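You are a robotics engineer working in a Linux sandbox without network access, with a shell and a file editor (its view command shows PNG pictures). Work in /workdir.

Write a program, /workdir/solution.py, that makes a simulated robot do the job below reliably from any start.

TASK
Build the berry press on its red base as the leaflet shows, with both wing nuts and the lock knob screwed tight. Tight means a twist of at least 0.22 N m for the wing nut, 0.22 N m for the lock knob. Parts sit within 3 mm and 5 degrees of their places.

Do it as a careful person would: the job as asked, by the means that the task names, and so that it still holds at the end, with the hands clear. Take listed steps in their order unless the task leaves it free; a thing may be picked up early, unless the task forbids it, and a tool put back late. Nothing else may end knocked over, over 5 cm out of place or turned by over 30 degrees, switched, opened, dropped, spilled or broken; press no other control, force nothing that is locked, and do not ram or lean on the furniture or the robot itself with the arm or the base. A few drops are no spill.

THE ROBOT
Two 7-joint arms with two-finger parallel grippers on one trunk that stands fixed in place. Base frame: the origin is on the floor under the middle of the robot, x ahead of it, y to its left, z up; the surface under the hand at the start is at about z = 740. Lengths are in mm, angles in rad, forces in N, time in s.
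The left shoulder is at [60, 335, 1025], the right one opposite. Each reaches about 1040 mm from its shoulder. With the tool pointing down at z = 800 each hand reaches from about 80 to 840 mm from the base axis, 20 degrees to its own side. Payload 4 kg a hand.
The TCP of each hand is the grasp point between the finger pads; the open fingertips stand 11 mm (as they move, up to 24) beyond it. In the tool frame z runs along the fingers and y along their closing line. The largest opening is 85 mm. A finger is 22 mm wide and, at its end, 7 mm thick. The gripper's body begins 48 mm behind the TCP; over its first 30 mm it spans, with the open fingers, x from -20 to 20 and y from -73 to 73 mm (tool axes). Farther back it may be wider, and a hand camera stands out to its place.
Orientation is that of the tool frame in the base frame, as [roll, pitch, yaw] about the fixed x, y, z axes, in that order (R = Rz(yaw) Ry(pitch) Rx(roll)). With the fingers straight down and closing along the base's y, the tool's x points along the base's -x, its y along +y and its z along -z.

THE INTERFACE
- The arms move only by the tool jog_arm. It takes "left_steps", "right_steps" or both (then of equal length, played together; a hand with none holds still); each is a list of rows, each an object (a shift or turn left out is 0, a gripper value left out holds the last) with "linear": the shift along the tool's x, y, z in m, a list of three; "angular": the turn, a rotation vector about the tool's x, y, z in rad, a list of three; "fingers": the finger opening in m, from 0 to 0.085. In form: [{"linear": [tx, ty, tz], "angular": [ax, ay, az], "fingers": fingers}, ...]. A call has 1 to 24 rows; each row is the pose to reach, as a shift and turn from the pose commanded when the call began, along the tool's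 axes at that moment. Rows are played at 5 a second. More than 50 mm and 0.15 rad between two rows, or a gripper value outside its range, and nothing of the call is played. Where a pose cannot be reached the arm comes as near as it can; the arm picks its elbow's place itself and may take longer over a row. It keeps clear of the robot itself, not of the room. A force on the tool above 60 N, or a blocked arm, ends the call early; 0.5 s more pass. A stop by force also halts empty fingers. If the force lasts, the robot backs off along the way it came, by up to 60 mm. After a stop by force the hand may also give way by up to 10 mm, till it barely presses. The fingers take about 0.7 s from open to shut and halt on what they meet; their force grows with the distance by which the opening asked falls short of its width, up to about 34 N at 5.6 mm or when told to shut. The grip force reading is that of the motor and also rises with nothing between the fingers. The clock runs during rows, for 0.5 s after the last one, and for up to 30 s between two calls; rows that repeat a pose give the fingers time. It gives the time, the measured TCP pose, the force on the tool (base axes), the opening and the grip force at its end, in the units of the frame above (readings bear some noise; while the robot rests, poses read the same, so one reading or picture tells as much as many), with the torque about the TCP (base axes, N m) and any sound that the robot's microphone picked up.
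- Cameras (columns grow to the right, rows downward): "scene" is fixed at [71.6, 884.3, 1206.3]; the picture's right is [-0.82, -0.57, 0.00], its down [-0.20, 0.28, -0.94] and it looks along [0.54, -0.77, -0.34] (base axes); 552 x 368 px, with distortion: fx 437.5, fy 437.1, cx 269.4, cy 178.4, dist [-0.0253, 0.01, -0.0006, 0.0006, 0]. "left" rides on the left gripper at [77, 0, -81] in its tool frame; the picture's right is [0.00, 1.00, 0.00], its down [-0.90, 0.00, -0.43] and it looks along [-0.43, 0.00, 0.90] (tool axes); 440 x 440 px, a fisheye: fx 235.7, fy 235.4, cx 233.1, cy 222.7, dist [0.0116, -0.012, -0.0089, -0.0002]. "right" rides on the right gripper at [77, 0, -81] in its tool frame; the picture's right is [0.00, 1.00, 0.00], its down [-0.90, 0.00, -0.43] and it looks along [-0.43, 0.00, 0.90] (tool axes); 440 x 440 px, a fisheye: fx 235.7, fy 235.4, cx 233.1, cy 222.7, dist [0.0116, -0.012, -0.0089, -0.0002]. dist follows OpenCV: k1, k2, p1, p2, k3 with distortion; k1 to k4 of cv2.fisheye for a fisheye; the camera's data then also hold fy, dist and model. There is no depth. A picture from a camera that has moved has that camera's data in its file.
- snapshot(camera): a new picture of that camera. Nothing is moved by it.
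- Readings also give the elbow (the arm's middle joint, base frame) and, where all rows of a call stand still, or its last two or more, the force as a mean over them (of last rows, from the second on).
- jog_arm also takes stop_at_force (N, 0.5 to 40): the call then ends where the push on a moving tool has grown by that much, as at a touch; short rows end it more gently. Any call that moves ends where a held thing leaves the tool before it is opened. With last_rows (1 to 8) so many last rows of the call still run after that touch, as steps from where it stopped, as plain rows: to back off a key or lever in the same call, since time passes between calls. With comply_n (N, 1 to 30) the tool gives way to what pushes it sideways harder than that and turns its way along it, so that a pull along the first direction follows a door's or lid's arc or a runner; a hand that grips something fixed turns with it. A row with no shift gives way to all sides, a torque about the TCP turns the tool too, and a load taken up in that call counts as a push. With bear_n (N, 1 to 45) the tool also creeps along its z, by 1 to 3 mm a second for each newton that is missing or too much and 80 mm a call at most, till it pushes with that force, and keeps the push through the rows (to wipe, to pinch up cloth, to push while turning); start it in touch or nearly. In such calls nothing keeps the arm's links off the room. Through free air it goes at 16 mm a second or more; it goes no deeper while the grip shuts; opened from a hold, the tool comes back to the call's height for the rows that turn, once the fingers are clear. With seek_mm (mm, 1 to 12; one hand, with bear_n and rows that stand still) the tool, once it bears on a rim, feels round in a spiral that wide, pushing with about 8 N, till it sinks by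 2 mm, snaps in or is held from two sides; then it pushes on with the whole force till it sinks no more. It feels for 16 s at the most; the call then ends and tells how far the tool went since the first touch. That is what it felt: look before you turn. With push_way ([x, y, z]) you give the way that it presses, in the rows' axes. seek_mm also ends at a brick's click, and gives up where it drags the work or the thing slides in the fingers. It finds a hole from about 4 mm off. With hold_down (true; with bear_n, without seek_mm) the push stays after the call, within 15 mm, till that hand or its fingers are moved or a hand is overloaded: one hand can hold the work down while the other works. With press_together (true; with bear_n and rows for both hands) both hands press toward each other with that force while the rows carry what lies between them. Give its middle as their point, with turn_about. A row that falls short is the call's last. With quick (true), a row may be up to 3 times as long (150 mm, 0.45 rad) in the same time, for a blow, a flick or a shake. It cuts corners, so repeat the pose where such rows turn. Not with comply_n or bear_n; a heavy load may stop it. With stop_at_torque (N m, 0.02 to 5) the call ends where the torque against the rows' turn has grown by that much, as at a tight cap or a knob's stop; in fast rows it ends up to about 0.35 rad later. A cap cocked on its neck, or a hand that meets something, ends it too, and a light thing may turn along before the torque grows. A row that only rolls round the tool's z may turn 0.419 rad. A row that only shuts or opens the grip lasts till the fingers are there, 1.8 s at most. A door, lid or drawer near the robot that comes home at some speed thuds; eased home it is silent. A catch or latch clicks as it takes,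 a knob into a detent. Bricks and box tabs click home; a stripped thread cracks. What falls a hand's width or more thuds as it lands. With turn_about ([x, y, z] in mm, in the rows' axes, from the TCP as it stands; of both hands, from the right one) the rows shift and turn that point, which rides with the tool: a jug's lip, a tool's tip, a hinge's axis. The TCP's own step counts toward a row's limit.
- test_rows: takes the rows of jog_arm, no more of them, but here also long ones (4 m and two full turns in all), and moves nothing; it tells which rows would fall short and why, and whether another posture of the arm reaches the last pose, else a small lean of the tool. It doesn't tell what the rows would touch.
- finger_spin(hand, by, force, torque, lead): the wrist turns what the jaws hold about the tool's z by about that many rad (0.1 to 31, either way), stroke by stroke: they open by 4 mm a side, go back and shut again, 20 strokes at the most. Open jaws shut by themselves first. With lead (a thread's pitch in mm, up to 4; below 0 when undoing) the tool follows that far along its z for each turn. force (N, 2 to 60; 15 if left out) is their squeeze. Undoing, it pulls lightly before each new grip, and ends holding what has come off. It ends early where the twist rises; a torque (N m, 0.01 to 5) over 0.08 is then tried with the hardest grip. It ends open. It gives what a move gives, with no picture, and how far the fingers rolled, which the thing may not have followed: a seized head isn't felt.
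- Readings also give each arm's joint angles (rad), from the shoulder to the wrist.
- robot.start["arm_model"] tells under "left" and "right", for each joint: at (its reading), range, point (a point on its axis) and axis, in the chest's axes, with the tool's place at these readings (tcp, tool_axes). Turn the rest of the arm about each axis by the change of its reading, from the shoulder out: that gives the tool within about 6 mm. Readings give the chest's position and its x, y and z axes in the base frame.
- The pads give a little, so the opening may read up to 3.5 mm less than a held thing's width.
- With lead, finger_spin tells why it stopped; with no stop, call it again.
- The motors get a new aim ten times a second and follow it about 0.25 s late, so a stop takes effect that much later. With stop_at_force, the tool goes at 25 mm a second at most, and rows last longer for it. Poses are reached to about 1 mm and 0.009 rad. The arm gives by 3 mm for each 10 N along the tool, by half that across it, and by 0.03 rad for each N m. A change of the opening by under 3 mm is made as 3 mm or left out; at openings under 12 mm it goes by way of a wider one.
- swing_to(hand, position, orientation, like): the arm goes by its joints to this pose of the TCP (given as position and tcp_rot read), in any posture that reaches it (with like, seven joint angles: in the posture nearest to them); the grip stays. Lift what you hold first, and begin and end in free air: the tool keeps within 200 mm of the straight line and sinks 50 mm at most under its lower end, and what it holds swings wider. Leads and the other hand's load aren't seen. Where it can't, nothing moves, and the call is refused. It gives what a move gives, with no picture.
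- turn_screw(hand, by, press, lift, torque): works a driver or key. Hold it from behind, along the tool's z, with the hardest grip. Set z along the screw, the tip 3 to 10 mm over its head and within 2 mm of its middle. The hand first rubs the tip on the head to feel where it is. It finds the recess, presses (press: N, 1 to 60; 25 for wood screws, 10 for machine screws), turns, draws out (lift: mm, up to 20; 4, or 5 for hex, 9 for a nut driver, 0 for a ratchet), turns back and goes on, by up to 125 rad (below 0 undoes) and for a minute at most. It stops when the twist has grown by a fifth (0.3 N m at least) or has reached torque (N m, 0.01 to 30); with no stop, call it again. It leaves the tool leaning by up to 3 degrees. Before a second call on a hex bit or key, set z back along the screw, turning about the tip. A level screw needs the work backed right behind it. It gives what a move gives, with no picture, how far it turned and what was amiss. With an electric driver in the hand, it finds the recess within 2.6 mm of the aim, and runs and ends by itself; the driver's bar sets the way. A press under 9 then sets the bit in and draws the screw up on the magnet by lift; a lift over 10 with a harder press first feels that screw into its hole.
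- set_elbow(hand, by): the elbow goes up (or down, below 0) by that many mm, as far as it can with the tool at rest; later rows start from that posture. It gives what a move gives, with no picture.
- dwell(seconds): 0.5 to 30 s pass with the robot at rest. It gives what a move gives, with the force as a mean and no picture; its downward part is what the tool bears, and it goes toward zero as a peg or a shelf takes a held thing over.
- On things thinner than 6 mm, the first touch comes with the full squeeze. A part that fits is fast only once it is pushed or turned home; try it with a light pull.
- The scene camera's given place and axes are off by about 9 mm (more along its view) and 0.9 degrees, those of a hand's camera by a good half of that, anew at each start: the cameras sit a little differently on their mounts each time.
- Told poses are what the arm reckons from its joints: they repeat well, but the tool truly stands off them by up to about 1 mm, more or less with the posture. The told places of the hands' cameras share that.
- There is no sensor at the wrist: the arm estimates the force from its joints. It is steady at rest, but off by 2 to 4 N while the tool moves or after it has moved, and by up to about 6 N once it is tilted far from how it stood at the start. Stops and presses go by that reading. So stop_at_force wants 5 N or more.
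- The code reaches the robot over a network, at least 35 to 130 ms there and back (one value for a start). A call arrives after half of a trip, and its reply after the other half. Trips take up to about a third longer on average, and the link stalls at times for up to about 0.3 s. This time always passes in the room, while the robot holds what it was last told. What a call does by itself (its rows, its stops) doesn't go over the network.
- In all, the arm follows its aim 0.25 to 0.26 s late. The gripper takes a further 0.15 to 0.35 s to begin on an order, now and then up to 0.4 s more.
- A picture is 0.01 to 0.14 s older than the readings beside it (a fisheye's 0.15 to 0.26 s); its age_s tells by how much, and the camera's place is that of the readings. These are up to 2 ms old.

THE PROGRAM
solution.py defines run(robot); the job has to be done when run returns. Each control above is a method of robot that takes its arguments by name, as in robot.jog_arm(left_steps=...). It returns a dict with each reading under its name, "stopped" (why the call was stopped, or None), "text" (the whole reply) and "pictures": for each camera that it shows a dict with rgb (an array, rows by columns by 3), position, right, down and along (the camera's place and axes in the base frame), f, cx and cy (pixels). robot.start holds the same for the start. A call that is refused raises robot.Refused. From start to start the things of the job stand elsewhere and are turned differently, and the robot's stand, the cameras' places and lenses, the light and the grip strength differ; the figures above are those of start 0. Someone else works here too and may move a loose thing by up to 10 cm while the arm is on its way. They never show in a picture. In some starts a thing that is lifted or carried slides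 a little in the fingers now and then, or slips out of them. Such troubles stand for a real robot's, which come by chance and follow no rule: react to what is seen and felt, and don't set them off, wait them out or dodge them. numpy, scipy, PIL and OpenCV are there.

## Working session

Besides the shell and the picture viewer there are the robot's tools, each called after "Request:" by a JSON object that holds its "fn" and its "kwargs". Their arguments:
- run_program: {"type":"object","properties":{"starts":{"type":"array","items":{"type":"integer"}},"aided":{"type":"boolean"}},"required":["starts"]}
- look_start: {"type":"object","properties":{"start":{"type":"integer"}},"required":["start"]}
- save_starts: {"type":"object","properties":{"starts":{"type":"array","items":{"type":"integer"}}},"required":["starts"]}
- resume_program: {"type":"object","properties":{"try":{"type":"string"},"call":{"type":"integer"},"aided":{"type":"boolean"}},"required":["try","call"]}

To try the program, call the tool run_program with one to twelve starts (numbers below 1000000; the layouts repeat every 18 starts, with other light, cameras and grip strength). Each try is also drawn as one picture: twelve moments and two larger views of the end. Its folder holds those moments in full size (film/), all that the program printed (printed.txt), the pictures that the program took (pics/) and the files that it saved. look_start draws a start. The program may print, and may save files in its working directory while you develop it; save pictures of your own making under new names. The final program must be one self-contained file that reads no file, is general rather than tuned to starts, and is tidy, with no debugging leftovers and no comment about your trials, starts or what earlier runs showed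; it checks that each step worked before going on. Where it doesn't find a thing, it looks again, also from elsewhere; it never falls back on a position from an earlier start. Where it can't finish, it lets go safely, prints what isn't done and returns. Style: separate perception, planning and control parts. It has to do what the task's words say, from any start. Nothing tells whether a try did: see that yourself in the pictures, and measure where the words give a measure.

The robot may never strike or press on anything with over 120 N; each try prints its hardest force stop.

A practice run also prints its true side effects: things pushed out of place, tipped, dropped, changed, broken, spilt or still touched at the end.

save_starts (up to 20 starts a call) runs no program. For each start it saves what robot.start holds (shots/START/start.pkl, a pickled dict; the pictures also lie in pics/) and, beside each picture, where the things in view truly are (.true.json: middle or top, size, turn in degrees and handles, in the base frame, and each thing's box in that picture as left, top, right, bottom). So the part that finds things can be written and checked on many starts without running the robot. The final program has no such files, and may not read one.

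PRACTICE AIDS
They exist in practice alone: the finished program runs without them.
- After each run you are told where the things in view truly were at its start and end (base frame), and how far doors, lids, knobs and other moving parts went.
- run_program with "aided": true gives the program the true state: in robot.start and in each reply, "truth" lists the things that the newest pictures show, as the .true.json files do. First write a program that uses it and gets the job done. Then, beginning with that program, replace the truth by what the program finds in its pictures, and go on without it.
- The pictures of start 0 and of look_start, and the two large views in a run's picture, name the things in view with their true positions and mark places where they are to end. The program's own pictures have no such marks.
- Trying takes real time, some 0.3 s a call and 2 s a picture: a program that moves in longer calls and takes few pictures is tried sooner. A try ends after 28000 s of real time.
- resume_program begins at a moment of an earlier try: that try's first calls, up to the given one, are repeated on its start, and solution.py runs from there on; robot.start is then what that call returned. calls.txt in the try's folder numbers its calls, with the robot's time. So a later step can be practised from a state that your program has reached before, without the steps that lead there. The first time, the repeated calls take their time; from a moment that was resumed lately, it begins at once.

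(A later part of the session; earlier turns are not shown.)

```bash
cd /workdir && cat src/c_perception.py
```

```text
# ======================================================================================
# Perception: cameras, edge fits of the models, and the search for things on the table
# ======================================================================================

CAMERA = pose([77, 0, -81], np.array([[0, -0.90266, -0.43035], [1, 0, 0], [0, -0.43035, 0.90266]]))
TABLE_COLOUR = np.array([180.0, 150.0, 110.0])
TO_CHANNELS = np.array([[1, 1, 1], [3, -3, 0], [0, 3, -3]], np.float32).T / 3
# Outline of the open gripper as its own camera sees it: ends of straight pieces, tool frame.
GRIPPER_OUTLINE = np.reshape([
    8.98, -48.67, 9.74, 8.61, -44.75, 9.78, 3.08, -43.3, 12.18, -9.84, -43.47, 12.43,
    -13.01, -43.48, 6.42, -12.99, -43.43, -23.51, 9.33, -44.89, 3.1, 9.29, -44.91, -0.3,
    5.07, -57.07, -3.06, 5.46, -56.9, -22.69, 5.55, -66.94, -32.54, 5.6, -62.05, -30.77,
    10.42, -74.77, -42.83, 10.76, -72.39, -58.59, 10.6, -71.14, -34.5, 10.65, -69.44, -34.16,
    15.65, -39.83, -55.76, 15.79, -31.72, -65.22, -13.4, -62.26, -44.49, -13.51, -59.91, -63.26,
    6.24, -22.41, -53.11, 6.42, -20.51, -51.61, 6.26, -19.08, -50.66, 6.1, -16.32, -49.43,
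    8.55, -13.67, -48.18, 8.63, -7.7, -48.24, 8.64, -4.81, -49.1, 8.74, -0.34, -50.33], (-1, 2, 3))
OUTLINE_BIAS = pose([0.85, 0, 0], Y * -0.0015)


def told_pose(picture):
    u, _, vt = np.linalg.svd(np.column_stack([picture['right'], picture['down'], picture['along']]))
    return pose(picture['position'], u @ vt)


def tint_of(name, channels):
    """How well (0..1) colours, given as brightness, red - green and green - blue, suit a tint."""
    light = channels[..., 0]
    red, yellow = channels[..., 1] / (light + 12), channels[..., 2] / (light + 12)
    if name == 'red':
        return ramp(red - 1.5 * yellow, 0.0, 0.3)
    if name == 'oak':
        return ramp(red, 0.08, 0.16) * ramp(yellow - 0.4 * red, 0, 0.05) * ramp(yellow - red, 0.3, 0.2)
    if name == 'brass':
        return ramp(yellow, 0.42, 0.6)
    if name == 'black':
        return ramp(light, 115, 80) * ramp(np.maximum(red, yellow), 0.2, 0.1)
    return ramp(light, 60, 90) * ramp(np.maximum(red, yellow), 0.21, 0.13)


class View:
    """A picture with its camera's pose and the grippers that may stand in the way."""

    def __init__(self, picture, camera, grippers=()):
        self.camera, self.eye, self.grippers = camera, camera[:3, 3], grippers
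        self.focal = np.array([picture['f'], picture['fy']])
        self.centre = np.array([picture['cx'], picture['cy']])
        self.dist, self.fisheye = np.array(picture['dist'], float), picture['model'] == 'fisheye'
        self.rgb = picture['rgb']
        self.gain = np.ones(3)

    @property
    def channels(self):
        return cv2.transform(self.rgb.astype(np.float32), (TO_CHANNELS.T * self.gain).astype(np.float32))

    def project(self, points):
        p = (points - self.eye) @ self.camera[:3, :3]
        k = self.dist
        if self.fisheye:
            off = np.hypot(p[..., 0], p[..., 1]) + 1e-9
            angle = np.arctan2(off, p[..., 2])
            a2 = np.minimum(angle, 1.2) ** 2
            scale = angle * (1 + a2 * (k[0] + a2 * (k[1] + a2 * (k[2] + a2 * k[3])))) / off
        else:
            depth = np.maximum(p[..., 2], 1e-3)
            r2 = np.minimum((p[..., 0] ** 2 + p[..., 1] ** 2) / depth ** 2, 2)
            scale = (1 + r2 * (k[0] + r2 * k[1])) / depth
        return p[..., :2] * scale[..., None] * self.focal + self.centre

    def in_frame(self, pixels):
        u, v = pixels[..., 0], pixels[..., 1]
        inside = (u > 3) & (v > 3) & (u < self.rgb.shape[1] - 4) & (v < self.rgb.shape[0] - 4)
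        return inside & (np.hypot(u - self.centre[0], v - self.centre[1]) < 236) if self.fisheye else inside

    def sees(self, points, others=()):
        """Which points are in the picture and hidden by no gripper and none of the other things."""
        seen = self.in_frame(self.project(points))
        for width, T in self.grippers:
            if seen.any():
                back = inverse(T)
                seen[seen] = ~gripper_shape(width).hides(carry(back, points[seen]), carry(back, self.eye), -0.7)
        for other in others:
            seen[seen] = ~other.hides(points[seen], self.eye)
        return seen

    @staticmethod
    def sample(image, pixels, how=cv2.INTER_LINEAR):
        flat = pixels.astype(np.float32).reshape(len(pixels), -1, 2)
        return cv2.remap(image, flat, None, how).reshape(pixels.shape[:-1] + image.shape[2:])

    def colours(self, pixels, how=cv2.INTER_LINEAR):
        return (self.sample(self.rgb, pixels, how) * self.gain).astype(np.float32) @ TO_CHANNELS

    def balance(self, table):
        """Scale the colours so that the bare table top looks the same in every picture."""
        top = carry(table, lattice(np.arange(-330, 331, 15), np.arange(-540, 541, 15), [0]))
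        top = top[norm(top - self.eye) < 600]
        top = top[self.sees(top)]
        if len(top) > 30:
            rgb = self.sample(self.rgb, self.project(top)).astype(float) + 1
            warm = rgb[(rgb[:, 0] > 1.15 * rgb[:, 2]) & (rgb[:, 1] > 0.7 * rgb[:, 0])]
            if len(warm) > 20:
                self.gain = TABLE_COLOUR / np.median(warm[warm[:, 1] >= np.percentile(warm[:, 1], 30)], axis=0)

    def edges_near(self, points, tangents, reach):
        """Edges across the given lines: the lines' normals, and offsets (px) and weights of edges."""
        pixels = self.project(points)
        along = unit(self.project(points + 0.05 * tangents) - pixels)
        normal = along[:, ::-1] * [1, -1]
        steps = np.arange(-reach - 1.5, reach + 1.51, 0.5)
        spots = pixels[:, None, None] + normal[:, None, None] * steps[:, None, None] \
            + along[:, None, None] * np.array([-1.2, 0, 1.2])[:, None]
        profile = self.colours(spots, cv2.INTER_CUBIC).mean(2)
        slope = norm(profile[:, 3:] - profile[:, :-3]) / np.sqrt((profile[:, 3:, 0] + profile[:, :-3, 0] + 30) / 110)
        before, here, after = slope[:, :-2], slope[:, 1:-1], slope[:, 2:]
        peak = (here >= before) & (here > after)
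        offset = steps[2:-3] + 0.25 + 0.25 * peak * (before - after) / np.minimum(before - 2 * here + after, -1e-6)
        return normal, offset, peak * here ** 2 / (here ** 2 + 64)

    def slopes(self, points, normal):
        """How far (px) each point moves along its normal for each mm that it is shifted."""
        pixels = self.project(points)
        return np.column_stack([((self.project(points + 0.01 * axis) - pixels) * normal).sum(1) for axis in (X, Y, Z)]) * 100


def settle_on_edges(jacobian, offsets, weights, width, prior, pull):
    """The step that lays lines on the edges near them, and the certainty of that step."""
    step = np.zeros(len(prior))
    for _ in range(6):
        near = weights * np.exp(-0.5 * ((offsets - (jacobian @ step)[:, None]) / width) ** 2)
        found = near.sum(1)
        target = (near * offsets).sum(1) / (found + 1e-9)
        weighted = jacobian.T * (found / (found + 0.15) / width ** 2)
        certainty = weighted @ jacobian + prior
        step = np.linalg.solve(certainty, weighted @ target + prior @ pull)
    return step, certainty


def calibrate_mount(pictures):
    """The camera's pose on its hand, from the outline of the open gripper in its pictures."""
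    grey = np.sort([p['rgb'].mean(2, dtype=np.float32) for p in pictures], axis=0)[len(pictures) // 2:].mean(0)
    picture = dict(pictures[0], rgb=np.dstack([grey] * 3))
    pieces = np.vstack([GRIPPER_OUTLINE, GRIPPER_OUTLINE * [1, -1, 1]])
    run = pieces[:, 1] - pieces[:, 0]
    points = np.vstack([pieces[:, 0] + share * run for share in (0.1, 0.5, 0.9)])
    tangents = np.tile(unit(run), (3, 1))

    def view(error):
        return View(picture, CAMERA @ pose(error[:3], error[3:] / 300))

    error, random = np.zeros(6), np.random.RandomState(0)
    normal = view(error).edges_near(points, tangents, 1)[0]
    slope = np.dstack([cv2.Sobel(cv2.GaussianBlur(grey, (0, 0), 1.3), cv2.CV_32F, *d) for d in ((1, 0), (0, 1))])
    for spread in (1, 0.4, 0.15):
        tries = error + random.randn(1200, 6) * [5, 5, 5, 3, 3, 3] * spread
        found = View.sample(slope, np.array([view(e).project(points) for e in tries]))
        error = tries[np.sqrt(abs((found * normal).sum(2))).sum(1).argmax()]
    for width in (2, 1.5, 1, 0.7, 0.6):
        pixels = view(error).project(points)
        normal, offsets, weights = view(error).edges_near(points, tangents, np.ceil(3 * width))
        weights[(pixels[:, 1] > 434) | (norm(pixels - view(error).centre) > 244)] = 0
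        jacobian = np.column_stack([((view(error + 1e-3 * e).project(points) - pixels) * normal).sum(1) * 1e3
                                    for e in np.eye(6)])
        error = error + settle_on_edges(jacobian, offsets, weights, width, np.eye(6) / 25, -error)[0]
    return view(error).camera @ OUTLINE_BIAS


def camera_pose(picture, tool, mount):
    """The camera's pose; both told orientations are rounded, so their mean is used."""
    return pose(tool[:3, 3], blend(tool, told_pose(picture) @ inverse(CAMERA), 0.5)[:3, :3]) @ mount


class Thing:
    """A thing of some kind at a pose, with the evidence for it."""

    def __init__(self, kind, T):
        self.kind, self.pose = kind, T
        self.support = self.colour = self.shown = 0.0
        self.views = []

    @property
    def middle(self):
        return carry(self.pose, self.kind.middle)

    @property
    def score(self):
        return self.support * (0.3 + 0.7 * self.colour) * min(1, 0.6 + self.shown)

    def hides(self, points, eye):
        hidden = np.zeros(len(points), bool)
        ray = points - eye
        share = np.clip(ray @ (self.middle - eye) / (ray ** 2).sum(1), 0, 1)
        near = norm(eye + share[:, None] * ray - self.middle) < self.kind.radius
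        if near.any():
            back = inverse(self.pose)
            hidden[near] = self.kind.shape.hides(carry(back, points[near]), carry(back, eye))
        return hidden

    def gap(self, points, radii=0.0, cap=1.0):
        """Free room between balls and the thing, at most `cap`."""
        gaps = np.full(len(points), float(cap))
        radii = np.broadcast_to(radii, len(points))
        away = points - self.middle
        near = np.nonzero(np.einsum('ij,ij->i', away, away) < (self.kind.radius + radii + cap) ** 2)[0]
        if len(near):
            gaps[near] = self.kind.shape.gap(carry(inverse(self.pose), points[near]), radii[near], cap)
        return gaps

    def lines_in(self, view, others):
        """The thing's lines that the view shows, in the thing's frame."""
        eye = carry(inverse(self.pose), view.eye)
        points, tangents = self.kind.shape.outline(eye)
        keep = (norm(np.cross(tangents, unit(points - eye))) > 0.25) & ~self.kind.shape.hides(points, eye)
        whole = keep.sum()
        keep[keep] = view.sees(carry(self.pose, points[keep]), others)
        return points[keep], tangents[keep], keep.sum() / max(whole, 1)

    def fit(self, views, spread, others=(), widths=(2.5, 1.5, 1, 0.7), axes=np.eye(3)):
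        """Lay the model on the edges in the views. `spread`: how far the pose may be off,
        in mm along and rad about the axes."""
        first, middle = self.pose, self.middle
        both = np.kron(np.eye(2), axes)
        prior = both @ np.diag(1 / np.square(spread)) @ both.T
        for turn, width in enumerate(widths):
            if turn in (0, len(widths) - 2):
                shown = [(view, *self.lines_in(view, others)[:2]) for view in views]
            rows = []
            for view, points, tangents in shown:
                if len(points) > 2:
                    points = carry(self.pose, points)
                    normal, *edges = view.edges_near(points, tangents @ self.pose[:3, :3].T, np.ceil(3 * width))
                    slopes = view.slopes(points, normal)
                    rows.append((np.hstack([slopes, np.cross(points - self.middle, slopes)]), *edges))
            if not rows:
                break
            pull = np.r_[middle - self.middle, turn_between(self.pose, first)]
            step, certainty = settle_on_edges(*(np.vstack(part) for part in zip(*rows)), width, prior, pull)
            self.pose = shifted(turned(self.pose, step[3:], self.middle), step[:3])
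            self.doubt = np.sqrt(np.diag(np.linalg.inv(certainty)))
        return self.judge(views, others)

    def judge(self, views, others=()):
        """Measure how much of the model lies on edges, and how well the colour suits."""
        support, colour, self.shown = [], [], 0.0
        for view in views:
            points, tangents, share = self.lines_in(view, others)
            if len(points) < 3:
                continue
            self.shown += share / len(views)
            _, offsets, weights = view.edges_near(carry(self.pose, points), tangents @ self.pose[:3, :3].T, 2)
            support.append((weights * np.exp(-0.5 * (offsets / 0.8) ** 2)).max(1))
            core = carry(self.pose, self.kind.core)
            core = core[view.sees(core, others)]
            if len(core) and self.kind.tint:
                colour.append(tint_of(self.kind.tint, view.colours(view.project(core))))
        self.support = np.concatenate(support).mean() if support else 0.0
        self.colour = np.concatenate(colour).mean() if colour else float(self.kind.tint is None)
        return self


class Flat:
    """A view cast on the table top, in cells of a window: colours, edge directions, their weight,
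    and the height up to which known things cover each cell."""

    def __init__(self, view, window, cell, low, high, table, known):
        self.eye, self.low, self.cell = carry(inverse(window), view.eye) / cell, low, cell
        x, y = np.meshgrid(np.arange(low[0], high[0]), np.arange(low[1], high[1]))
        points = carry(window, np.dstack([x, y, 0 * x]) * cell)
        blurred = cv2.GaussianBlur(view.channels, (0, 0), max(0.4 * view.focal[0] / self.eye[2], 0.4))
        self.colours = view.sample(blurred, view.project(points))
        coarse = points[::4, ::4]
        seen = view.sees(coarse.reshape(-1, 3)).reshape(coarse.shape[:2])
        seen = ndimage.binary_erosion(seen).repeat(4, 0).repeat(4, 1)[:len(x), :len(x.T)]
        self.weight = (seen * (self.eye[2] * cell / norm(points - view.eye)) ** 3).astype(np.float32)
        dx, dy = (cv2.Sobel(self.colours, cv2.CV_32F, *d, scale=1 / 8) for d in ((1, 0), (0, 1)))
        xx, yy, xy = (dx * dx).sum(2), (dy * dy).sum(2), (dx * dy).sum(2)
        on_table = (abs(carry(inverse(table.pose), points)[..., :2]) < TABLE_HALF).all(2)
        strength = (0.4 + 0.6 * on_table.astype(np.float32)) / (xx + yy + 0.15 * (self.colours[..., 0] + 15))
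        self.cover = np.zeros(x.shape, np.float32)
        solids = []
        for thing in [table, *known]:
            T = inverse(window) @ thing.pose
            spots, tangents, _ = thing.lines_in(view, ())
            cv2.polylines(strength, self.cast(carry(T, spots[:, None] + tangents[:, None] * [[-5], [5]])), False, 0, 2)
            solids += [carry(T, solid) for solid in thing.kind.shape.solids]
        for solid in sorted(solids, key=lambda solid: solid[:, 2].max()):
            cv2.fillConvexPoly(self.cover, cv2.convexHull(self.cast(solid)), solid[:, 2].max())
        self.edges = np.dstack([(xx - yy) * strength, 2 * xy * strength])

    def cast(self, points):
        points = points / self.cell
        scale = self.eye[2] / np.maximum(self.eye[2] - points[..., 2:], 0.2 * self.eye[2])
        return np.round(self.eye[:2] + (points[..., :2] - self.eye[:2]) * scale - self.low).astype(np.int32)

    def tint(self, name):
        """How well each cell suits a tint; oak is told by being deeper in colour than the wood around it."""
        suits = tint_of(name, self.colours)
        if name == 'oak':
            depth = (self.colours[..., 1] + self.colours[..., 2]) / (self.colours[..., 0] + 12)
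            around = cv2.blur(np.dstack([depth * suits, suits]) * self.weight[..., None], (int(90 / self.cell),) * 2)
            suits = suits * ramp(depth - around[..., 0] / (around[..., 1] + 1e-6), -0.01, 0.06)
        return suits[..., None]

    def lifted(self, image, height, size):
        """The weighted image, and its weight, as it lies on a level plane at this height."""
        weight = (self.weight * (self.cover < height + 4))[..., None]
        scale = self.eye[2] / max(self.eye[2] - height / self.cell, 1)
        origin = self.eye[:2] - (size // 2 + self.eye[:2]) * scale - self.low
        return cv2.warpAffine(np.dstack([image * weight, weight]), np.c_[np.eye(2) * scale, origin], tuple(size),
                              flags=cv2.INTER_LINEAR | cv2.WARP_INVERSE_MAP)


class Evidence:
    """Edges and colours from several views, laid together on level planes over a window."""

    def __init__(self, views, window, half, cell, table, known=(), border=130):
        self.window, self.cell = window, cell
        self.reach, self.border = np.round(np.array(half) / cell).astype(int), int(border / cell)
        self.flats, self.layers = [], {}
        edge = self.reach + self.border
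        for view in views:
            eye = carry(inverse(window), view.eye) / cell
            low = np.maximum(np.minimum(-edge, -1.5 * edge - 0.5 * eye[:2]), eye[:2] - 2 * eye[2])
            high = np.minimum(np.maximum(edge, 1.5 * edge - 0.5 * eye[:2]), eye[:2] + 2 * eye[2])
            if (high - low).min() > 10:
                self.flats.append(Flat(view, window, cell, low, high, table, known))

    def gather(self, images, height):
        """The mean of the views' images at a height over the table, and how well that is seen."""
        size = 2 * (self.reach + self.border) + 1
        total = sum(flat.lifted(image, height, size) for flat, image in zip(self.flats, images))
        return cv2.split(total / (total[..., -1:] + 0.1))

    def edges(self, height):
        height = 3 * round(height / 3)
        if height not in self.layers:
            self.layers[height] = self.gather([flat.edges for flat in self.flats], height)
        return self.layers[height]

    def add(self, total, layer, offset, share):
        x, y = round(offset[0] / self.cell) + self.border, round(offset[1] / self.cell) + self.border
        cv2.scaleAdd(layer[y:y + total.shape[0], x:x + total.shape[1]], share, total, total)

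    def search(self, kind, rests, count):
        """The best guesses for a thing of this kind that lies in one of the given ways."""
        if not self.flats:
            return []
        tints = kind.tint and [flat.tint(kind.tint) - 0.4 for flat in self.flats]
        tint_at = functools.lru_cache(None)(lambda height: self.gather(tints, height)[0])
        guesses = []
        for rest in rests:
            points, angles = top_lines(kind, rest)
            core = carry(rest, kind.core)
            best = np.full(tuple(2 * self.reach[::-1] + 1), -1, np.float32)
            best_yaw = np.zeros_like(best)
            for yaw in yaws_of(kind, rest, 1.6 * self.cell):
                spin, score = pose(turn=Z * yaw), np.zeros_like(best)
                for k, (point, angle) in enumerate(zip(carry(spin, points).tolist(), angles + 2 * yaw)):
                    cos, sin, shown = self.edges(point[2])
                    self.add(score, cos, point, np.cos(angle) / len(points))
                    self.add(score, sin, point, np.sin(angle) / len(points))
                    if k % 3 == 0:
                        self.add(score, shown, point, -0.6 / len(points))
                for point in carry(spin, core).tolist() if tints else ():
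                    self.add(score, tint_at(6 * round(point[2] / 6 + 0.4)), point, 0.6 / len(core))
                best_yaw[score > best] = yaw
                np.maximum(best, score, best)
            rows, columns = np.nonzero(best == cv2.dilate(best, np.ones((int(16 / self.cell) | 1,) * 2)))
            for rank, k in enumerate(np.argsort(-best[rows, columns])[:count]):
                at = (np.array([columns[k], rows[k]]) - self.reach) * self.cell
                T = self.window @ pose([*at, 0], Z * best_yaw[rows[k], columns[k]]) @ rest
                guesses.append((best[rows[k], columns[k]] + 0.2 * (rank == 0 and any(rest is r for r in kind.rests)), T))
        return [T for _, T in sorted(guesses, key=lambda guess: -guess[0])]


def top_lines(kind, rest, most=56):
    """Level lines of a lying thing that show from above: points and doubled angles of their normals."""
    shape = kind.shape.moved(rest)
    points, tangents = shape.outline(np.array([1.0, 2.0, 3000.0]))
    shown = np.mean([~shape.hides(points, eye) for eye in circle(150, 400, 6, 0.3)], axis=0)
    keep = np.nonzero((shown > 0.7) & (abs(tangents[:, 2]) < 0.6))[0]
    keep = np.random.RandomState(0).permutation(keep)[:most]
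    return points[keep], 2 * np.arctan2(tangents[keep, 1], tangents[keep, 0]) + np.pi


def yaws_of(kind, rest, step):
    """The turns on the table that look different, `step` mm apart at the thing's far end."""
    if kind.round and abs(rest[2, 2]) > 0.99:
        return [0.0]
    twice = any(np.allclose(HALF_TURN @ rest, rest @ twin, atol=0.1) for twin in kind.twins)
    span = np.pi if twice else 2 * np.pi
    far = min(norm(carry(rest, kind.corners)[:, :2]).max(), 90)
    return np.linspace(0, span, int(span * far / step) + 1, endpoint=False)


LEVEL = np.array([5, 5, 0.3, 0.005, 0.005, 0.1])
LOOSE = np.array([5, 5, 6, 0.2, 0.2, 0.1])


def nearest_views(views, point, most=5):
    """The nearest views that have the point in their frame."""
    views = [view for view in views if view.in_frame(view.project(point))]
    return sorted(views, key=lambda view: norm(view.eye - point))[:most]


def clashes(thing, others):
    """Whether the thing would stand inside the table or one of the others."""
    skin = carry(thing.pose, thing.kind.skin)
    if skin[:, 2].min() < TABLE_Z - 5:
        return True
    for other in others:
        if norm(other.middle - thing.middle) < other.kind.radius + thing.kind.radius:
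            inner = (other.gap(np.vstack([skin, carry(thing.pose, thing.kind.core)])) < -3).sum()
            inner += (thing.gap(carry(other.pose, np.vstack([other.kind.skin, other.kind.core]))) < -3).sum()
            if inner > 3 or norm(other.middle - thing.middle) < 10 and other.kind is thing.kind:
                return True
    return False


def best_fit(kind, T, views, others, widths=(2.5, 1.5, 1, 0.7)):
    """Fit a guess, level as it is unless it clearly fits better when let loose."""
    thing = Thing(kind, T)
    views = nearest_views(views, thing.middle)
    thing.fit(views, LEVEL, others, widths)
    if kind.leans and len(views) > 1 and thing.score > 0.2:
        loose = Thing(kind, T).fit(views, LOOSE, others, widths[:1] + widths)
        if loose.score > thing.score + 0.02:
            thing = loose
    if kind is BASE and thing.score > 0.3:
        turns = [Thing(kind, thing.pose @ pose(turn=Z * k * np.pi / 4)).judge(views, others) for k in range(8)]
        thing = max(turns, key=lambda t: t.score).fit(views, LEVEL, others, widths[1:])
    thing.views = views
    return thing


def shake(thing, others, rounds):
    """Try to better a doubtful fit from disturbed poses."""
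    random = np.random.RandomState(1)
    for _ in range(rounds):
        T = shifted(turned(thing.pose, random.randn(3) * 0.12, thing.middle), random.randn(3) * 4)
        other = Thing(thing.kind, T).fit(thing.views, LOOSE, others)
        if other.score > thing.score + 0.005 and not clashes(other, others):
            other.views, thing = thing.views, other
    return thing


def plausible(kind, T, table, others):
    """Whether a guess has its weight over the table and is not for the most part inside another thing."""
    core = carry(T, kind.core)
    on_table = (abs(carry(inverse(table.pose), core.mean(0))[:2]) < TABLE_HALF).all()
    return on_table and not any((other.gap(core) < 0).mean() > 0.3 for other in others)


def find_things(views, window, half, cell, wanted, table, known):
    """Search a window of the table for so many things of each kind as `wanted` says."""
    found = []
    for least, leaning in ((0.56, False), (0.52, True), (0.42, True)):
        missing = {kind: count - sum(t.kind is kind for t in found) for kind, count in wanted.items()}
        if not any(missing.values()):
            break
        evidence = Evidence(views, window, half, cell, table, known + found)
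        fits = []
        for kind, count in missing.items():
            if count:
                guesses = evidence.search(kind, kind.rests + leaning * kind.leans, count + 3)
                guesses = [T for T in guesses if plausible(kind, T, table, known + found)]
                fits += [best_fit(kind, T, views, known + found) for T in guesses[:count + 1 + len(kind.rests) + 4 * leaning]]
        for thing in sorted(fits, key=lambda t: -t.score):
            if missing[thing.kind] and thing.shown > 0.1 and plausible(thing.kind, thing.pose, table, known + found):
                if leaning and thing.kind.leans and 0.35 < thing.score < 0.62 and len(thing.views) > 1:
                    thing = shake(thing, known + found, 6)
                if thing.score > least and not clashes(thing, known + found):
                    found.append(thing)
                    missing[thing.kind] -= 1
    return found


def find_leaflet(views, table):
    evidence = Evidence(views, table.pose, TABLE_HALF - [100, 250], 5.0, table, border=270)
    fits = [Thing(LEAFLET, T).fit(views, LEVEL * [4, 4, 9, 4, 4, 1], widths=(6, 4, 3, 2, 1))
            for T in evidence.search(LEAFLET, LEAFLET.rests, 5)]
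    return max(fits, key=lambda thing: thing.score)
```

```bash
cd /workdir && cat src/d_planning.py; cat dev/t9.py; cat dev/base.py; cat dev/data.py; cat dev/build.py
```

```text
# ======================================================================================
# Planning: arm postures, grasps, free room, and routes
# ======================================================================================

SIDES = ('left', 'right')
UPPER_ARM, FOREARM, WRIST_TO_TCP, LONGEST_REACH = 420.8, 314.4, 309.5, 723.0
SWIVELS = np.array([0.0, 0.45, -0.45, 0.9, -0.9])


def skew(v):
    return np.cross(np.eye(3), v)


def zyz_angles(R):
    """Both sets of angles that give R as turns about z, y and z."""
    first = np.stack([np.arctan2(R[..., 1, 2], R[..., 0, 2]), np.arccos(np.clip(R[..., 2, 2], -1, 1)),
                      np.arctan2(R[..., 2, 1], -R[..., 2, 0])], -1)
    return first, first * [1, -1, 1] - np.pi * np.sign(first) * [1, 0, 1]


class Chain:
    """An arm's kinematics."""

    def __init__(self, start, side):
        model = start['arm_model'][side]
        chest = pose(start['chest position'], np.array(start['chest axes'], float).T)
        self.told, (self.low, self.high) = np.array(model['at']), np.array(model['range']).T
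        self.points, self.axes = carry(chest, model['point']), unit(model['axis']) @ chest[:3, :3].T
        self.tool = chest @ aimed(model['tcp'], model['tool_axes'][2], np.array(model['tool_axes'][0]))
        tool, points, axes = (part[0] for part in self.forward(np.zeros((1, 7))))
        self.shoulder, self.upright_tool = points[1], tool[:3, :3]
        self.signs = np.sign([axis @ (Y if k % 2 else Z) for k, axis in enumerate(axes)])

    def forward(self, postures):
        """Tool poses, and points on the joints' axes with those axes."""
        turn = postures - self.told
        T = np.tile(np.eye(4), (len(postures), 1, 1))
        points, axes = np.zeros((2, len(postures), 7, 3))
        for k, (point, axis) in enumerate(zip(self.points, self.axes)):
            points[:, k], axes[:, k] = T[:, :3, :3] @ point + T[:, :3, 3], T[:, :3, :3] @ axis
            K, angle = skew(axis), turn[:, k, None, None]
            T[:, :3, :3] = T[:, :3, :3] @ (np.eye(3) + np.sin(angle) * K + (1 - np.cos(angle)) * (K @ K))
            T[:, :3, 3] = points[:, k] - T[:, :3, :3] @ point
        return T @ self.tool, points, axes

    def stretch(self, tools):
        return norm(backed(tools, WRIST_TO_TCP)[..., :3, 3] - self.shoulder)

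    def postures(self, tools):
        """For each tool pose, a posture per elbow swivel and wrist side, and its strain (inf: out of reach)."""
        line = (backed(tools, WRIST_TO_TCP)[:, :3, 3] - self.shoulder)[:, None]
        far, u = norm(line), unit(line)
        bend = np.arccos(np.clip((far ** 2 - UPPER_ARM ** 2 - FOREARM ** 2) / (2 * UPPER_ARM * FOREARM), -1, 1))
        lift = np.arctan2(FOREARM * np.sin(bend), UPPER_ARM + FOREARM * np.cos(bend))[..., None]
        up = unit(Z - u * u[..., 2:])
        out = up * np.cos(SWIVELS)[:, None] + np.cross(u, up) * np.sin(SWIVELS)[:, None]
        across = np.cross(out, u)

        def frame(angle):
            return np.stack([u * np.sin(angle) - out * np.cos(angle), across, u * np.cos(angle) + out * np.sin(angle)], -1)

        one, other = zyz_angles(frame(lift))
        shoulder = np.where(abs(one[..., 2:]) < abs(other[..., 2:]), one, other)
        arm = np.concatenate([shoulder, np.broadcast_to(bend[..., None], shoulder.shape[:2] + (1,))], -1)
        wrists = zyz_angles(frame(lift - bend[..., None]).swapaxes(-1, -2) @ (tools[:, None, :3, :3] @ self.upright_tool.T))
        q = np.concatenate([np.concatenate([arm, wrist], -1) for wrist in wrists], 1) * self.signs
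        room = np.minimum(q - self.low, self.high - q)
        strain = (ramp(room, 0.5, 0.1) ** 2).sum(-1) * 0.6 + ramp(far, 670, LONGEST_REACH) ** 2 + np.tile(SWIVELS, 2) ** 2
        return q, np.where((room.min(-1) > 0.1) & (far < LONGEST_REACH), strain + 0.15 * abs(q[..., 4]), np.inf)

    def track(self, posture, tools):
        """The postures that the arm takes as it follows tool poses, or None where it would fall short."""
        q, path = posture[None].copy(), []
        drift = tools[0] @ inverse(self.forward(q)[0][0])
        for tool in tools:
            for share in (0.5, 1, 1):
                T, points, axes = (part[0] for part in self.forward(q))
                now = drift @ T
                error = np.r_[(tool - now)[:3, 3] / 1000, turn_between(now, tool)]
                J = np.hstack([np.cross(axes, T[:3, 3] - points) / 1000, axes]).T
                q = q + share * J.T @ np.linalg.solve(J @ J.T + 1e-5 * np.eye(6), error)
            if norm(error) > 0.01 or (q < self.low + 0.04).any() or (q > self.high - 0.04).any() \
                    or q[0, 3] < 0.25 or path and abs(q[0] - path[-1]).max() > 0.6:
                return None
            path.append(q[0])

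    def arm_balls(self, postures):
        """Middles of balls that hold the upper arm and the forearm."""
        _, points, _ = self.forward(postures)
        shoulder, elbow, wrist = points[:, 1:2], points[:, 3:4], points[:, 5:6]
        share = np.linspace(0, 1, 6)[:, None]
        return np.concatenate([shoulder + (elbow - shoulder) * share[2:], elbow + (wrist - elbow) * share[1:]], 1)


ARM_RADIUS = 56.0


@functools.lru_cache(maxsize=None)
def gripper_balls(width):
    """Balls (middle, radius) that fill the hand, in the tool frame."""
    y, tip = width / 2, fingertip(width)
    groups = [(lattice([-11, -5.5, 0, 5.5, 11], [y, y + 7], [tip]), 0), (lattice([-11, 11], [y, y + 7], tip - np.arange(4, 25, 4)), 0),
              (lattice([-7.5, -2.5, 2.5, 7.5], [y + 3.5], tip - np.arange(3.5, 36, 6)), 3.5),
              (lattice([-3, 3], [y + 8.5], tip - np.arange(11, 42, 7)), 5)]
    for a, b, half in finger_links(width):
        groups.append(([[x, *spot] for x in (7 - half, half - 7) for spot in np.linspace(a, b, 4)], 8))
    groups += [(np.array(points) * [1, -1, 1], radius) for points, radius in groups]
    groups += [(lattice([0], [-9, 9], [-63]), 15), (lattice([0], [-20, 20], [-80]), 24),
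               (lattice([0], [0], np.arange(-112, -250, -26)), 44), (lattice([0], [0], [-275, -310]), 52),
               (lattice([-40], [0], [-95, -112]), 22), ([[82, 0, -97]], 24), ([[62, 0, -110], [45, 0, -120]], 15),
               (lattice([56], [-25, 0, 25], [-155]), 26)]
    return np.vstack([np.column_stack([points, np.full(len(points), radius)]) for points, radius in groups])


class Grasps:
    """Tool poses in a thing's frame, with the width that is held, the opening round it and a cost."""

    def __init__(self, poses, widths, openings, costs):
        self.poses, self.widths, self.openings, self.costs = map(np.array, (poses, widths, openings, costs))

    def only(self, rows):
        return Grasps(self.poses[rows], self.widths[rows], self.openings[rows], self.costs[rows])


def pinches(kind, spots, closing, ahead, width, tilts, depths, plays=(12,), wanted_area=120, cost=0.0):
    """Grasps that close along an axis on spots of a thing; tilts (degrees) turn the fingers about that axis,
    depths say how far the tips pass the spot, plays how much wider the fingers come."""
    tip = fingertip(width)
    pad = lattice(np.arange(-9.75, 10, 1.5), [width / 2 - 0.9], tip - np.arange(1.25, 30, 1.5))
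    rows = []
    for spot, tilt, depth in itertools.product(spots, np.radians(tilts), depths):
        z = Rotation.from_rotvec(closing * tilt).apply(ahead)
        for side in (1, -1):
            G = aimed(spot + z * (depth - tip), z, np.cross(side * closing, z))
            area = min((kind.shape.gap(carry(G, pad * [1, s, 1]), 0, 1) < 0).sum() * 2.25 for s in (1, -1))
            for play in plays if area > 0.4 * wanted_area else ():
                balls = gripper_balls(width + play)
                points = np.vstack([carry(backed(G, back), balls[:, :3]) for back in (0, 12)])
                if kind.shape.gap(points, np.tile(balls[:, 3], 2), 2).min() > 1.5:
                    rows.append((G, width, width + play, cost + 3 * ramp(area, wanted_area, 0) ** 2 * 2 + ramp(play, 14, 0)))
    return rows


@functools.lru_cache(maxsize=None)
def grasps_of(kind):
    """The grasps on a kind of thing, leaving out those that its symmetry repeats."""
    def upright(rows, tilt_cost):
        return [(G, width, opening, cost + tilt_cost * np.arccos(np.clip(-G[2, 2], -1, 1))) for G, width, opening, cost in rows]

    few, many = [0, -12, 12, -24, 24, -36, 36], [0, 12, 24, 36, 48, 60, 75, 90]
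    if kind is STAVE:
        rows = (pinches(kind, [Z * z for z in (55, 51, 46, 38)], Y, -Z, 36, range(0, 100, 10), (3, 6, 10), (8, 16))
                + pinches(kind, [Z * z for z in (25, 0)], Y, -Z, 36, (45, 60, 75, 90, 110), (2, 4.5), (8, 16), cost=0.3)
                + pinches(kind, [Z * 46], X, -Z, 12, range(0, 90, 10), (8, 14), (10,), 240)
                + pinches(kind, [Z * 0, Z * 25], X, -Z, 12, (60, 90), (8,), (10,), 240))
    elif kind is HOOP:
        rows = upright(pinches(kind, [X * 62.8 + Z * 21], X, -Z, 19, few, (6, 8), (12,), 12), 1)
    elif kind is SLEEVE:
        rows = upright(pinches(kind, [X * 44.2 + Z * 121], X, -Z, 4.6, few + [-50, 50, -65, 65], (5, 8), (12,), 30), 1)
    elif kind is PLUNGER:
        rows = upright(pinches(kind, [Z * 116], X, -Z, 31, many, (6, 12), (8, 16), 90), 1)
    elif kind is CROSSBAR:
        rows = upright(pinches(kind, [Z * 78], X, -Z, 10, many[:5], (4, 6.5), (16,), 110)
                       + pinches(kind, [Z * 78], Y, -Z, 10, many[:5], (4, 6.5), (16,), 110, cost=0.6)
                       + pinches(kind, [Z * 52], X, -Z, 14, many[3:], (4, 9), (18,), 100, cost=0.8), 1)
    elif kind is NUT:
        rows = upright(pinches(kind, [Z * 20.5], X, -Z, 43.6, many, (4, 7, 10), (12,), 4), 1)
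    elif kind is HANDLE:
        rolls = [Rotation.from_rotvec(X * roll).apply([Y, -Z]) for roll in (-0.8, 0.8)]
        rows = upright(pinches(kind, [Z * 9.25], Y, -Z, 23, many[:5], (2, 5, 7), (14,), 200)
                       + pinches(kind, [Z * 9.25], Z, -Y, 18.5, many[:3], (5, 8), (14,), 200), 1)
        rows += [row for y, z in rolls for row in pinches(kind, [X * 27 + Z * 9.25], y, z, 7.6, (0, 20), (3, 5), (8,), 40, cost=2)]
    else:
        rows = upright(pinches(kind, [Z * 19], X, -Z, 30, many + [110, 135, 160, 180], (4, 7), (14,), 50), 1)
    return Grasps(*zip(*rows))


def turns_of(kind):
    """The turns of a thing in itself that leave it as good for a grasp or a seat."""
    return np.array([pose(turn=Z * k * np.pi / 12) for k in range(24)] if kind.round else kind.twins)


class Ways:
    """A table of ways to have a hand at a thing; each column is an array."""

    def __init__(self, **columns):
        self.__dict__.update(columns)

    def __len__(self):
        return len(self.cost)

    def __getitem__(self, rows):
        return Ways(**{name: column[rows] for name, column in self.__dict__.items()})

    def cheapest_first(self):
        return self[np.argsort(self.cost)[:np.isfinite(self.cost).sum()]]


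class Room:
    """What is known of the room: the table, the things on it, the wall at its right end, and the arms."""

    def __init__(self, table, arms):
        self.table, self.arms, self.things = table, arms, []
        self.floor = TABLE_Z

    def gap(self, points, radii, skip=(), cap=8.0):
        """Free room round each of several sets of balls (the last two axes of `points` are one set)."""
        flat = points.reshape(-1, 3)
        radii = np.broadcast_to(radii, points.shape[:-1]).ravel()
        x, y, _ = carry(inverse(self.table.pose), flat).T
        beside = np.maximum(abs(x) - TABLE_HALF[0], abs(y) - TABLE_HALF[1])
        gaps = np.minimum(np.maximum(flat[:, 2] - self.floor, beside) + 3 * (radii == 0),
                          np.minimum(TABLE_HALF[0] - x, np.minimum(TABLE_HALF[1] + y, TABLE_HALF[1] + 200 - y)))
        gaps = np.minimum(gaps - radii, cap)
        for thing in self.things:
            if thing not in skip:
                gaps = np.minimum(gaps, thing.gap(flat, radii, cap))
        return gaps.reshape(points.shape[:-1]).min(-1)

    def hand_gap(self, tools, widths, skip=(), cap=8.0):
        gaps, widths = np.zeros(len(tools)), np.broadcast_to(widths, len(tools))
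        for width in np.unique(widths):
            balls, rows = gripper_balls(width), np.nonzero(widths == width)[0]
            for part in np.array_split(rows, len(rows) // 400 + 1):
                gaps[part] = self.gap(carry(tools[part], balls[:, :3]), balls[:, 3], skip, cap)
        return gaps

    def arm_gap(self, arm, postures, tools):
        """Free room round an arm's links, and between the arm with its hand and the other arm."""
        other = self.arms[1 - self.arms.index(arm)]
        hand = np.array([[0, 0, -z] for z in (20, 90, 160, 230)] + [[60, 0, -115]])
        mine = arm.chain.arm_balls(postures)
        theirs = np.vstack([other.chain.arm_balls(other.posture[None])[0], carry(other.pose, hand),
                            np.linspace(arm.chain.shoulder, other.chain.shoulder, 8)[1:] - Z * 150])
        apart = norm(np.concatenate([mine, carry(tools, hand)], 1)[:, :, None] - theirs).min((1, 2))
        return np.minimum(self.gap(mine, ARM_RADIUS, cap=20), apart - 2 * ARM_RADIUS - 15)

    def reachable(self, arm, tools, detours=()):
        """The easiest posture at each tool pose from which the arm can also go to its detours, and its strain."""
        postures, strains = np.zeros((len(tools), 7)), np.full(len(tools), np.inf)
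        rows = np.nonzero(np.max([arm.chain.stretch(T) for T in (tools, *detours)], axis=0) < LONGEST_REACH)[0]
        if len(rows):
            q, strain = arm.chain.postures(tools[rows])
            for T in detours:
                there, more = arm.chain.postures(T[rows])
                strain = np.where(abs(there - q).max(-1) < 1.2, np.maximum(strain, more), np.inf)
            fine = np.nonzero(np.isfinite(strain))
            wall = carry(inverse(self.table.pose), arm.chain.forward(q[fine])[1][:, 3])[:, 1] + TABLE_HALF[1]
            strain[fine] += np.where(wall > ARM_RADIUS + 25, ramp(wall, 170, 80), np.inf)
            best = strain.argmin(1)
            postures[rows], strains[rows] = q[np.arange(len(q)), best], strain.min(1)
        return postures, strains

    def ways(self, kind, places, grasps, rises, skip, arms):
        """All ways to hold a thing at some places, so that the hand can draw back and can rise with it."""
        turns = turns_of(kind)
        place, turn, grasp = np.indices((len(places), len(turns), len(grasps.poses))).reshape(3, -1)
        body = places[place] @ turns[turn]
        tool = body @ grasps.poses[grasp]
        low = carry(tool, [[0, 0, -112], [82, 0, -97]])[..., 2] - [44, 24]
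        ways = Ways(place=place, grasp=grasp, body=body, tool=tool, cost=grasps.costs[grasp],
                    rise=np.broadcast_to(rises, len(places))[place])[(tool[:, 2, 2] < 0.1) & (low.min(1) > TABLE_Z)]
        found = []
        for arm in arms:
            posture, strain = self.reachable(arm, ways.tool, [backed(ways.tool, 55), shifted(ways.tool, ways.rise[:, None] * Z)])
            found.append(dict(ways.__dict__, arm=np.full(len(ways), self.arms.index(arm)), posture=posture, cost=ways.cost + strain))
        return Ways(**{name: np.concatenate([part[name] for part in found]) for name in found[0]}).cheapest_first()

    def cleared(self, ways, grasps, skip):
        """The ways in which the hand, open or shut, touches nothing."""
        for widths, back in ((grasps.openings, 0), (grasps.widths, 0), (grasps.openings, 25), (grasps.openings, 55)):
            if len(ways):
                gap = self.hand_gap(backed(ways.tool, back), widths[ways.grasp], skip)
                ways.cost = ways.cost + np.where(gap > (1.0 if back == 0 else 2.5), 0.7 * ramp(gap, 6, 1) ** 2, np.inf)
                ways = ways.cheapest_first()
        return ways
from data import *
from sol import *
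st=start(0)
for side in SIDES:
    c=Chain(st,side); print(c.signs,c.shoulder,c.upright_tool.round(2).tolist())
    rs=np.random.RandomState(0); q=np.array([0,.5,0,1.3,0,1,0])*abs(c.signs)+rs.randn(500,7)*.5; T=c.forward(q)[0]
    Q,s=c.postures(T); ok=np.isfinite(s); T2=c.forward(Q[ok])[0]; T1=T[np.nonzero(ok)[0]]
    print(ok.any(1).mean(),norm(T2[:,:3,3]-T1[:,:3,3]).max(),abs(T2[:,:3,:3]-T1[:,:3,:3]).max())
for k in(STAVE,HOOP,SLEEVE,PLUNGER,CROSSBAR,NUT,HANDLE,KNOB):
    t=time.time(); g=grasps_of(k); print(k.name,len(g.poses),round(time.time()-t,1),np.unique(g.widths,return_counts=True),np.percentile(g.costs,[0,50,100]),sorted(set(np.degrees(np.arccos(-g.poses[:,2,2].clip(-1,1))).round().astype(int).tolist())))
import numpy as np, cv2, time, pickle, json
from scipy.spatial.transform import Rotation as Rot
def unit(v):
    v=np.asarray(v,float); return v/np.linalg.norm(v)
def frame(z,x):
    z=unit(z); x=np.asarray(x,float); x=unit(x-z*(x@z)); return np.column_stack([x,np.cross(z,x),z])
def down(yaw=0):
    return Rot.from_euler('z',yaw).as_matrix()@np.diag([-1.,1,-1])
CAM_P=np.array([77.,0,-81]); CAM_A=unit([-0.43,0,0.9028])
class Arm:
    def __init__(s,robot,side):
        s.robot=robot; s.side=side; s.read(robot.start); s.p=s.mp.copy(); s.R=s.mR.copy()
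    def read(s,r):
        s.last=r
        s.mp=np.array(r[s.side+'_position'],float); s.mR=Rot.from_euler('xyz',r[s.side+'_tcp_rot']).as_matrix()
    def rows(s,poses,f=None):
        out=[]
        for p,R in poses:
            row={'linear':list(map(float,s.R.T@(p-s.p)/1000)),'angular':list(map(float,Rot.from_matrix(s.R.T@R).as_rotvec()))}
            if f is not None: row['fingers']=f/1000
            out.append(row)
        return out
    def go(s,p,R=None,f=None,step=45,ang=0.14,**kw):
        p=np.array(p,float); R=s.R if R is None else R
        rv=Rot.from_matrix(s.R.T@R).as_rotvec()
        n=int(max(1,np.ceil(np.linalg.norm(p-s.p)/step),np.ceil(np.linalg.norm(rv)/ang)))
        poses=[(s.p+(p-s.p)*k/n,s.R@Rot.from_rotvec(rv*k/n).as_matrix()) for k in range(1,n+1)]
        for i in range(0,n,24):
            ch=poses[i:i+24]
            r=s.robot.jog_arm(**{s.side+'_steps':s.rows(ch,f)},**kw)
            s.read(r); s.p,s.R=ch[-1]
            if r['stopped']:
                print('stopped',r['stopped']); s.p=s.mp.copy(); s.R=s.mR.copy(); break
        return r
    def swing(s,p,R,**kw):
        r=s.robot.swing_to(hand=s.side,position=list(map(float,p)),orientation=list(map(float,Rot.from_matrix(R).as_euler('xyz'))),**kw)
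        s.read(r); s.p=np.array(p,float); s.R=R; return r
    def campose(s,cam,target,up):
        a=unit(np.array(target,float)-cam); u=np.array(up,float); d=-unit(u-a*(u@a)); r=np.cross(d,a)
        Ct=np.column_stack([[0,1,0],np.cross(CAM_A,[0,1,0]),CAM_A])
        R=np.column_stack([r,d,a])@Ct.T
        return np.array(cam,float)-R@CAM_P,R
def rodr(a,th):
    K=np.array([[0,-a[2],a[1]],[a[2],0,-a[0]],[-a[1],a[0],0]])
    return np.eye(3)+np.sin(th)[:,None,None]*K+(1-np.cos(th))[:,None,None]*(K@K)
class Kin:
    def __init__(s,start,side):
        m=start['arm_model'][side]; C=np.array(start['chest axes'],float).T; c=np.array(start['chest position'],float)
        s.q0=np.array(m['at']); s.lim=np.array(m['range']); s.pt=np.array(m['point'])@C.T+c
        s.ax=np.array([unit(a) for a in m['axis']])@C.T; s.tcp=C@m['tcp']+c
        u,_,vt=np.linalg.svd(C@np.array(m['tool_axes']).T); s.R0=u@vt
    def fk(s,q):
        q=np.atleast_2d(q); n=len(q); R=np.tile(np.eye(3),(n,1,1)); t=np.zeros((n,3)); P=np.zeros((n,7,3)); A=np.zeros((n,7,3))
        for i in range(7):
            P[:,i]=R@s.pt[i]+t; A[:,i]=R@s.ax[i]
            R=R@rodr(s.ax[i],q[:,i]-s.q0[i]); t=P[:,i]-R@s.pt[i]
        return R@s.tcp+t,R@s.R0,P,A
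    def ik(s,p,R,q,iters=40):
        q=np.array(np.broadcast_to(q,(len(p),7)))
        for _ in range(iters):
            tp,tR,P,A=s.fk(q)
            e=np.hstack([(p-tp)/300,Rot.from_matrix(R@tR.transpose(0,2,1)).as_rotvec()])
            J=np.concatenate([np.cross(A,tp[:,None]-P)/300,A],2).transpose(0,2,1)
            dq=(J.transpose(0,2,1)@np.linalg.solve(J@J.transpose(0,2,1)+0.002*np.eye(6),e[...,None]))[...,0]
            dq*=np.minimum(1,0.4/np.maximum(1e-9,np.abs(dq).max(1)))[:,None]
            q=np.clip(q+dq,s.lim[:,0]+.03,s.lim[:,1]-.03)
        return q,np.linalg.norm(e,axis=1)
def save_pic(r,arm,name,store):
    pic=r['pictures'][arm.side]; store.append(dict(name=name,side=arm.side,pic=pic,p=arm.mp.copy(),R=arm.mR.copy(),q=arm.last[arm.side+'_joint angles'],w=arm.last[arm.side+'_gripper_width'],truth=r.get('truth')))
import sys,pickle,glob,json,time; sys.path.insert(0,'/workdir/dev')
import numpy as np
np.set_printoptions(suppress=True,precision=2,linewidth=200)
SURVEYS={int(d.split('start')[1]):d for d in glob.glob('/workdir/runs/00[45]_start*')}
NAMES={'base':'base','stave':'stave','hoop':'hoop','sleeve':'sleeve','plunger':'plunger','crossbar':'crossbar','nut':'wing nut','handle':'handle','knob':'lock knob','rack':'rack','rest':'rest'}
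def truth(s):
    T={}
    for f in glob.glob(f'/workdir/shots/{s}/pics/*.true.json'):
        d=json.load(open(f))
        for t in (d if isinstance(d,list) else d.get('things',d)): T[(t['name'],tuple(t['centre']))]=t
    return [dict(t,kind=NAMES[t['name'].split()[-1]]) for t in T.values()]
def store(s): return pickle.load(open(SURVEYS[s]+'/store.pkl','rb'))
def start(s): return pickle.load(open(f'/workdir/shots/{s}/start.pkl','rb'))
def survey(s):
    import sol,os
    st=store(s); f=f'/workdir/dev/cache_mount{s}.pkl'
    if os.path.exists(f): M=pickle.load(open(f,'rb'))
    else:
        M={k:sol.calibrate_mount([x['pic'] for x in st if x['side']==k]) for k in('left','right')}; pickle.dump(M,open(f,'wb'))
    x,y,yaw=pickle.load(open(SURVEYS[s]+'/table.pkl','rb')); table=sol.pose([x,y,740],sol.Z*yaw); V=[]
    for x in st:
        T=sol.pose(x['p'],x['R']); v=sol.View(x['pic'],sol.camera_pose(x['pic'],T,M[x['side']]),[(85,T)]); v.balance(table); v.name=x['name']; v.side=x['side']; V.append(v)
    return table,V
def overlay(view,things,centre=None,span=200,size=440,others=()):
    import sol,cv2
    if centre is None: M=np.eye(3)[:2]*size/440
    else:
        c=view.project(np.array(centre,float)); k=size/(span*235/np.linalg.norm(view.eye-centre)); M=np.array([[k,0,size/2-k*c[0]],[0,k,size/2-k*c[1]]])
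    im=cv2.warpAffine(np.clip(view.rgb*view.gain,0,255).astype(np.uint8)[...,::-1],M,(size,size),flags=cv2.INTER_CUBIC)
    for i,t in enumerate(things):
        P,_,_=t.lines_in(view,others)
        if len(P):
            for p in view.project(sol.carry(t.pose,P))@M[:,:2].T+M[:,2]: cv2.circle(im,tuple(int(a*16) for a in p),14,[(0,255,0),(255,0,0),(255,0,255),(255,255,0)][i%4],-1,cv2.LINE_AA,4)
    return im
def world(s):
    import sol
    table,L,F=pickle.load(open(f'/workdir/dev/cache_world{s}.pkl','rb')); K={k.name:k for k in sol.STOCK}; out=[sol.Thing(sol.LEAFLET,L)]
    for n,T,sc in F: t=sol.Thing(K[n],T); t.support=sc; t.colour=t.shown=1; out.append(t)
    return table,out
import glob,sys
src=''.join(open(f).read() for f in sorted(glob.glob('/workdir/src/[a-z]_*.py')))
open('/workdir/dev/sol.py','w').write(src)
if len(sys.argv)>1: open('/workdir/solution.py','w').write(src+''.join(open(f).read() for f in sys.argv[1:] if f!='-'))
```

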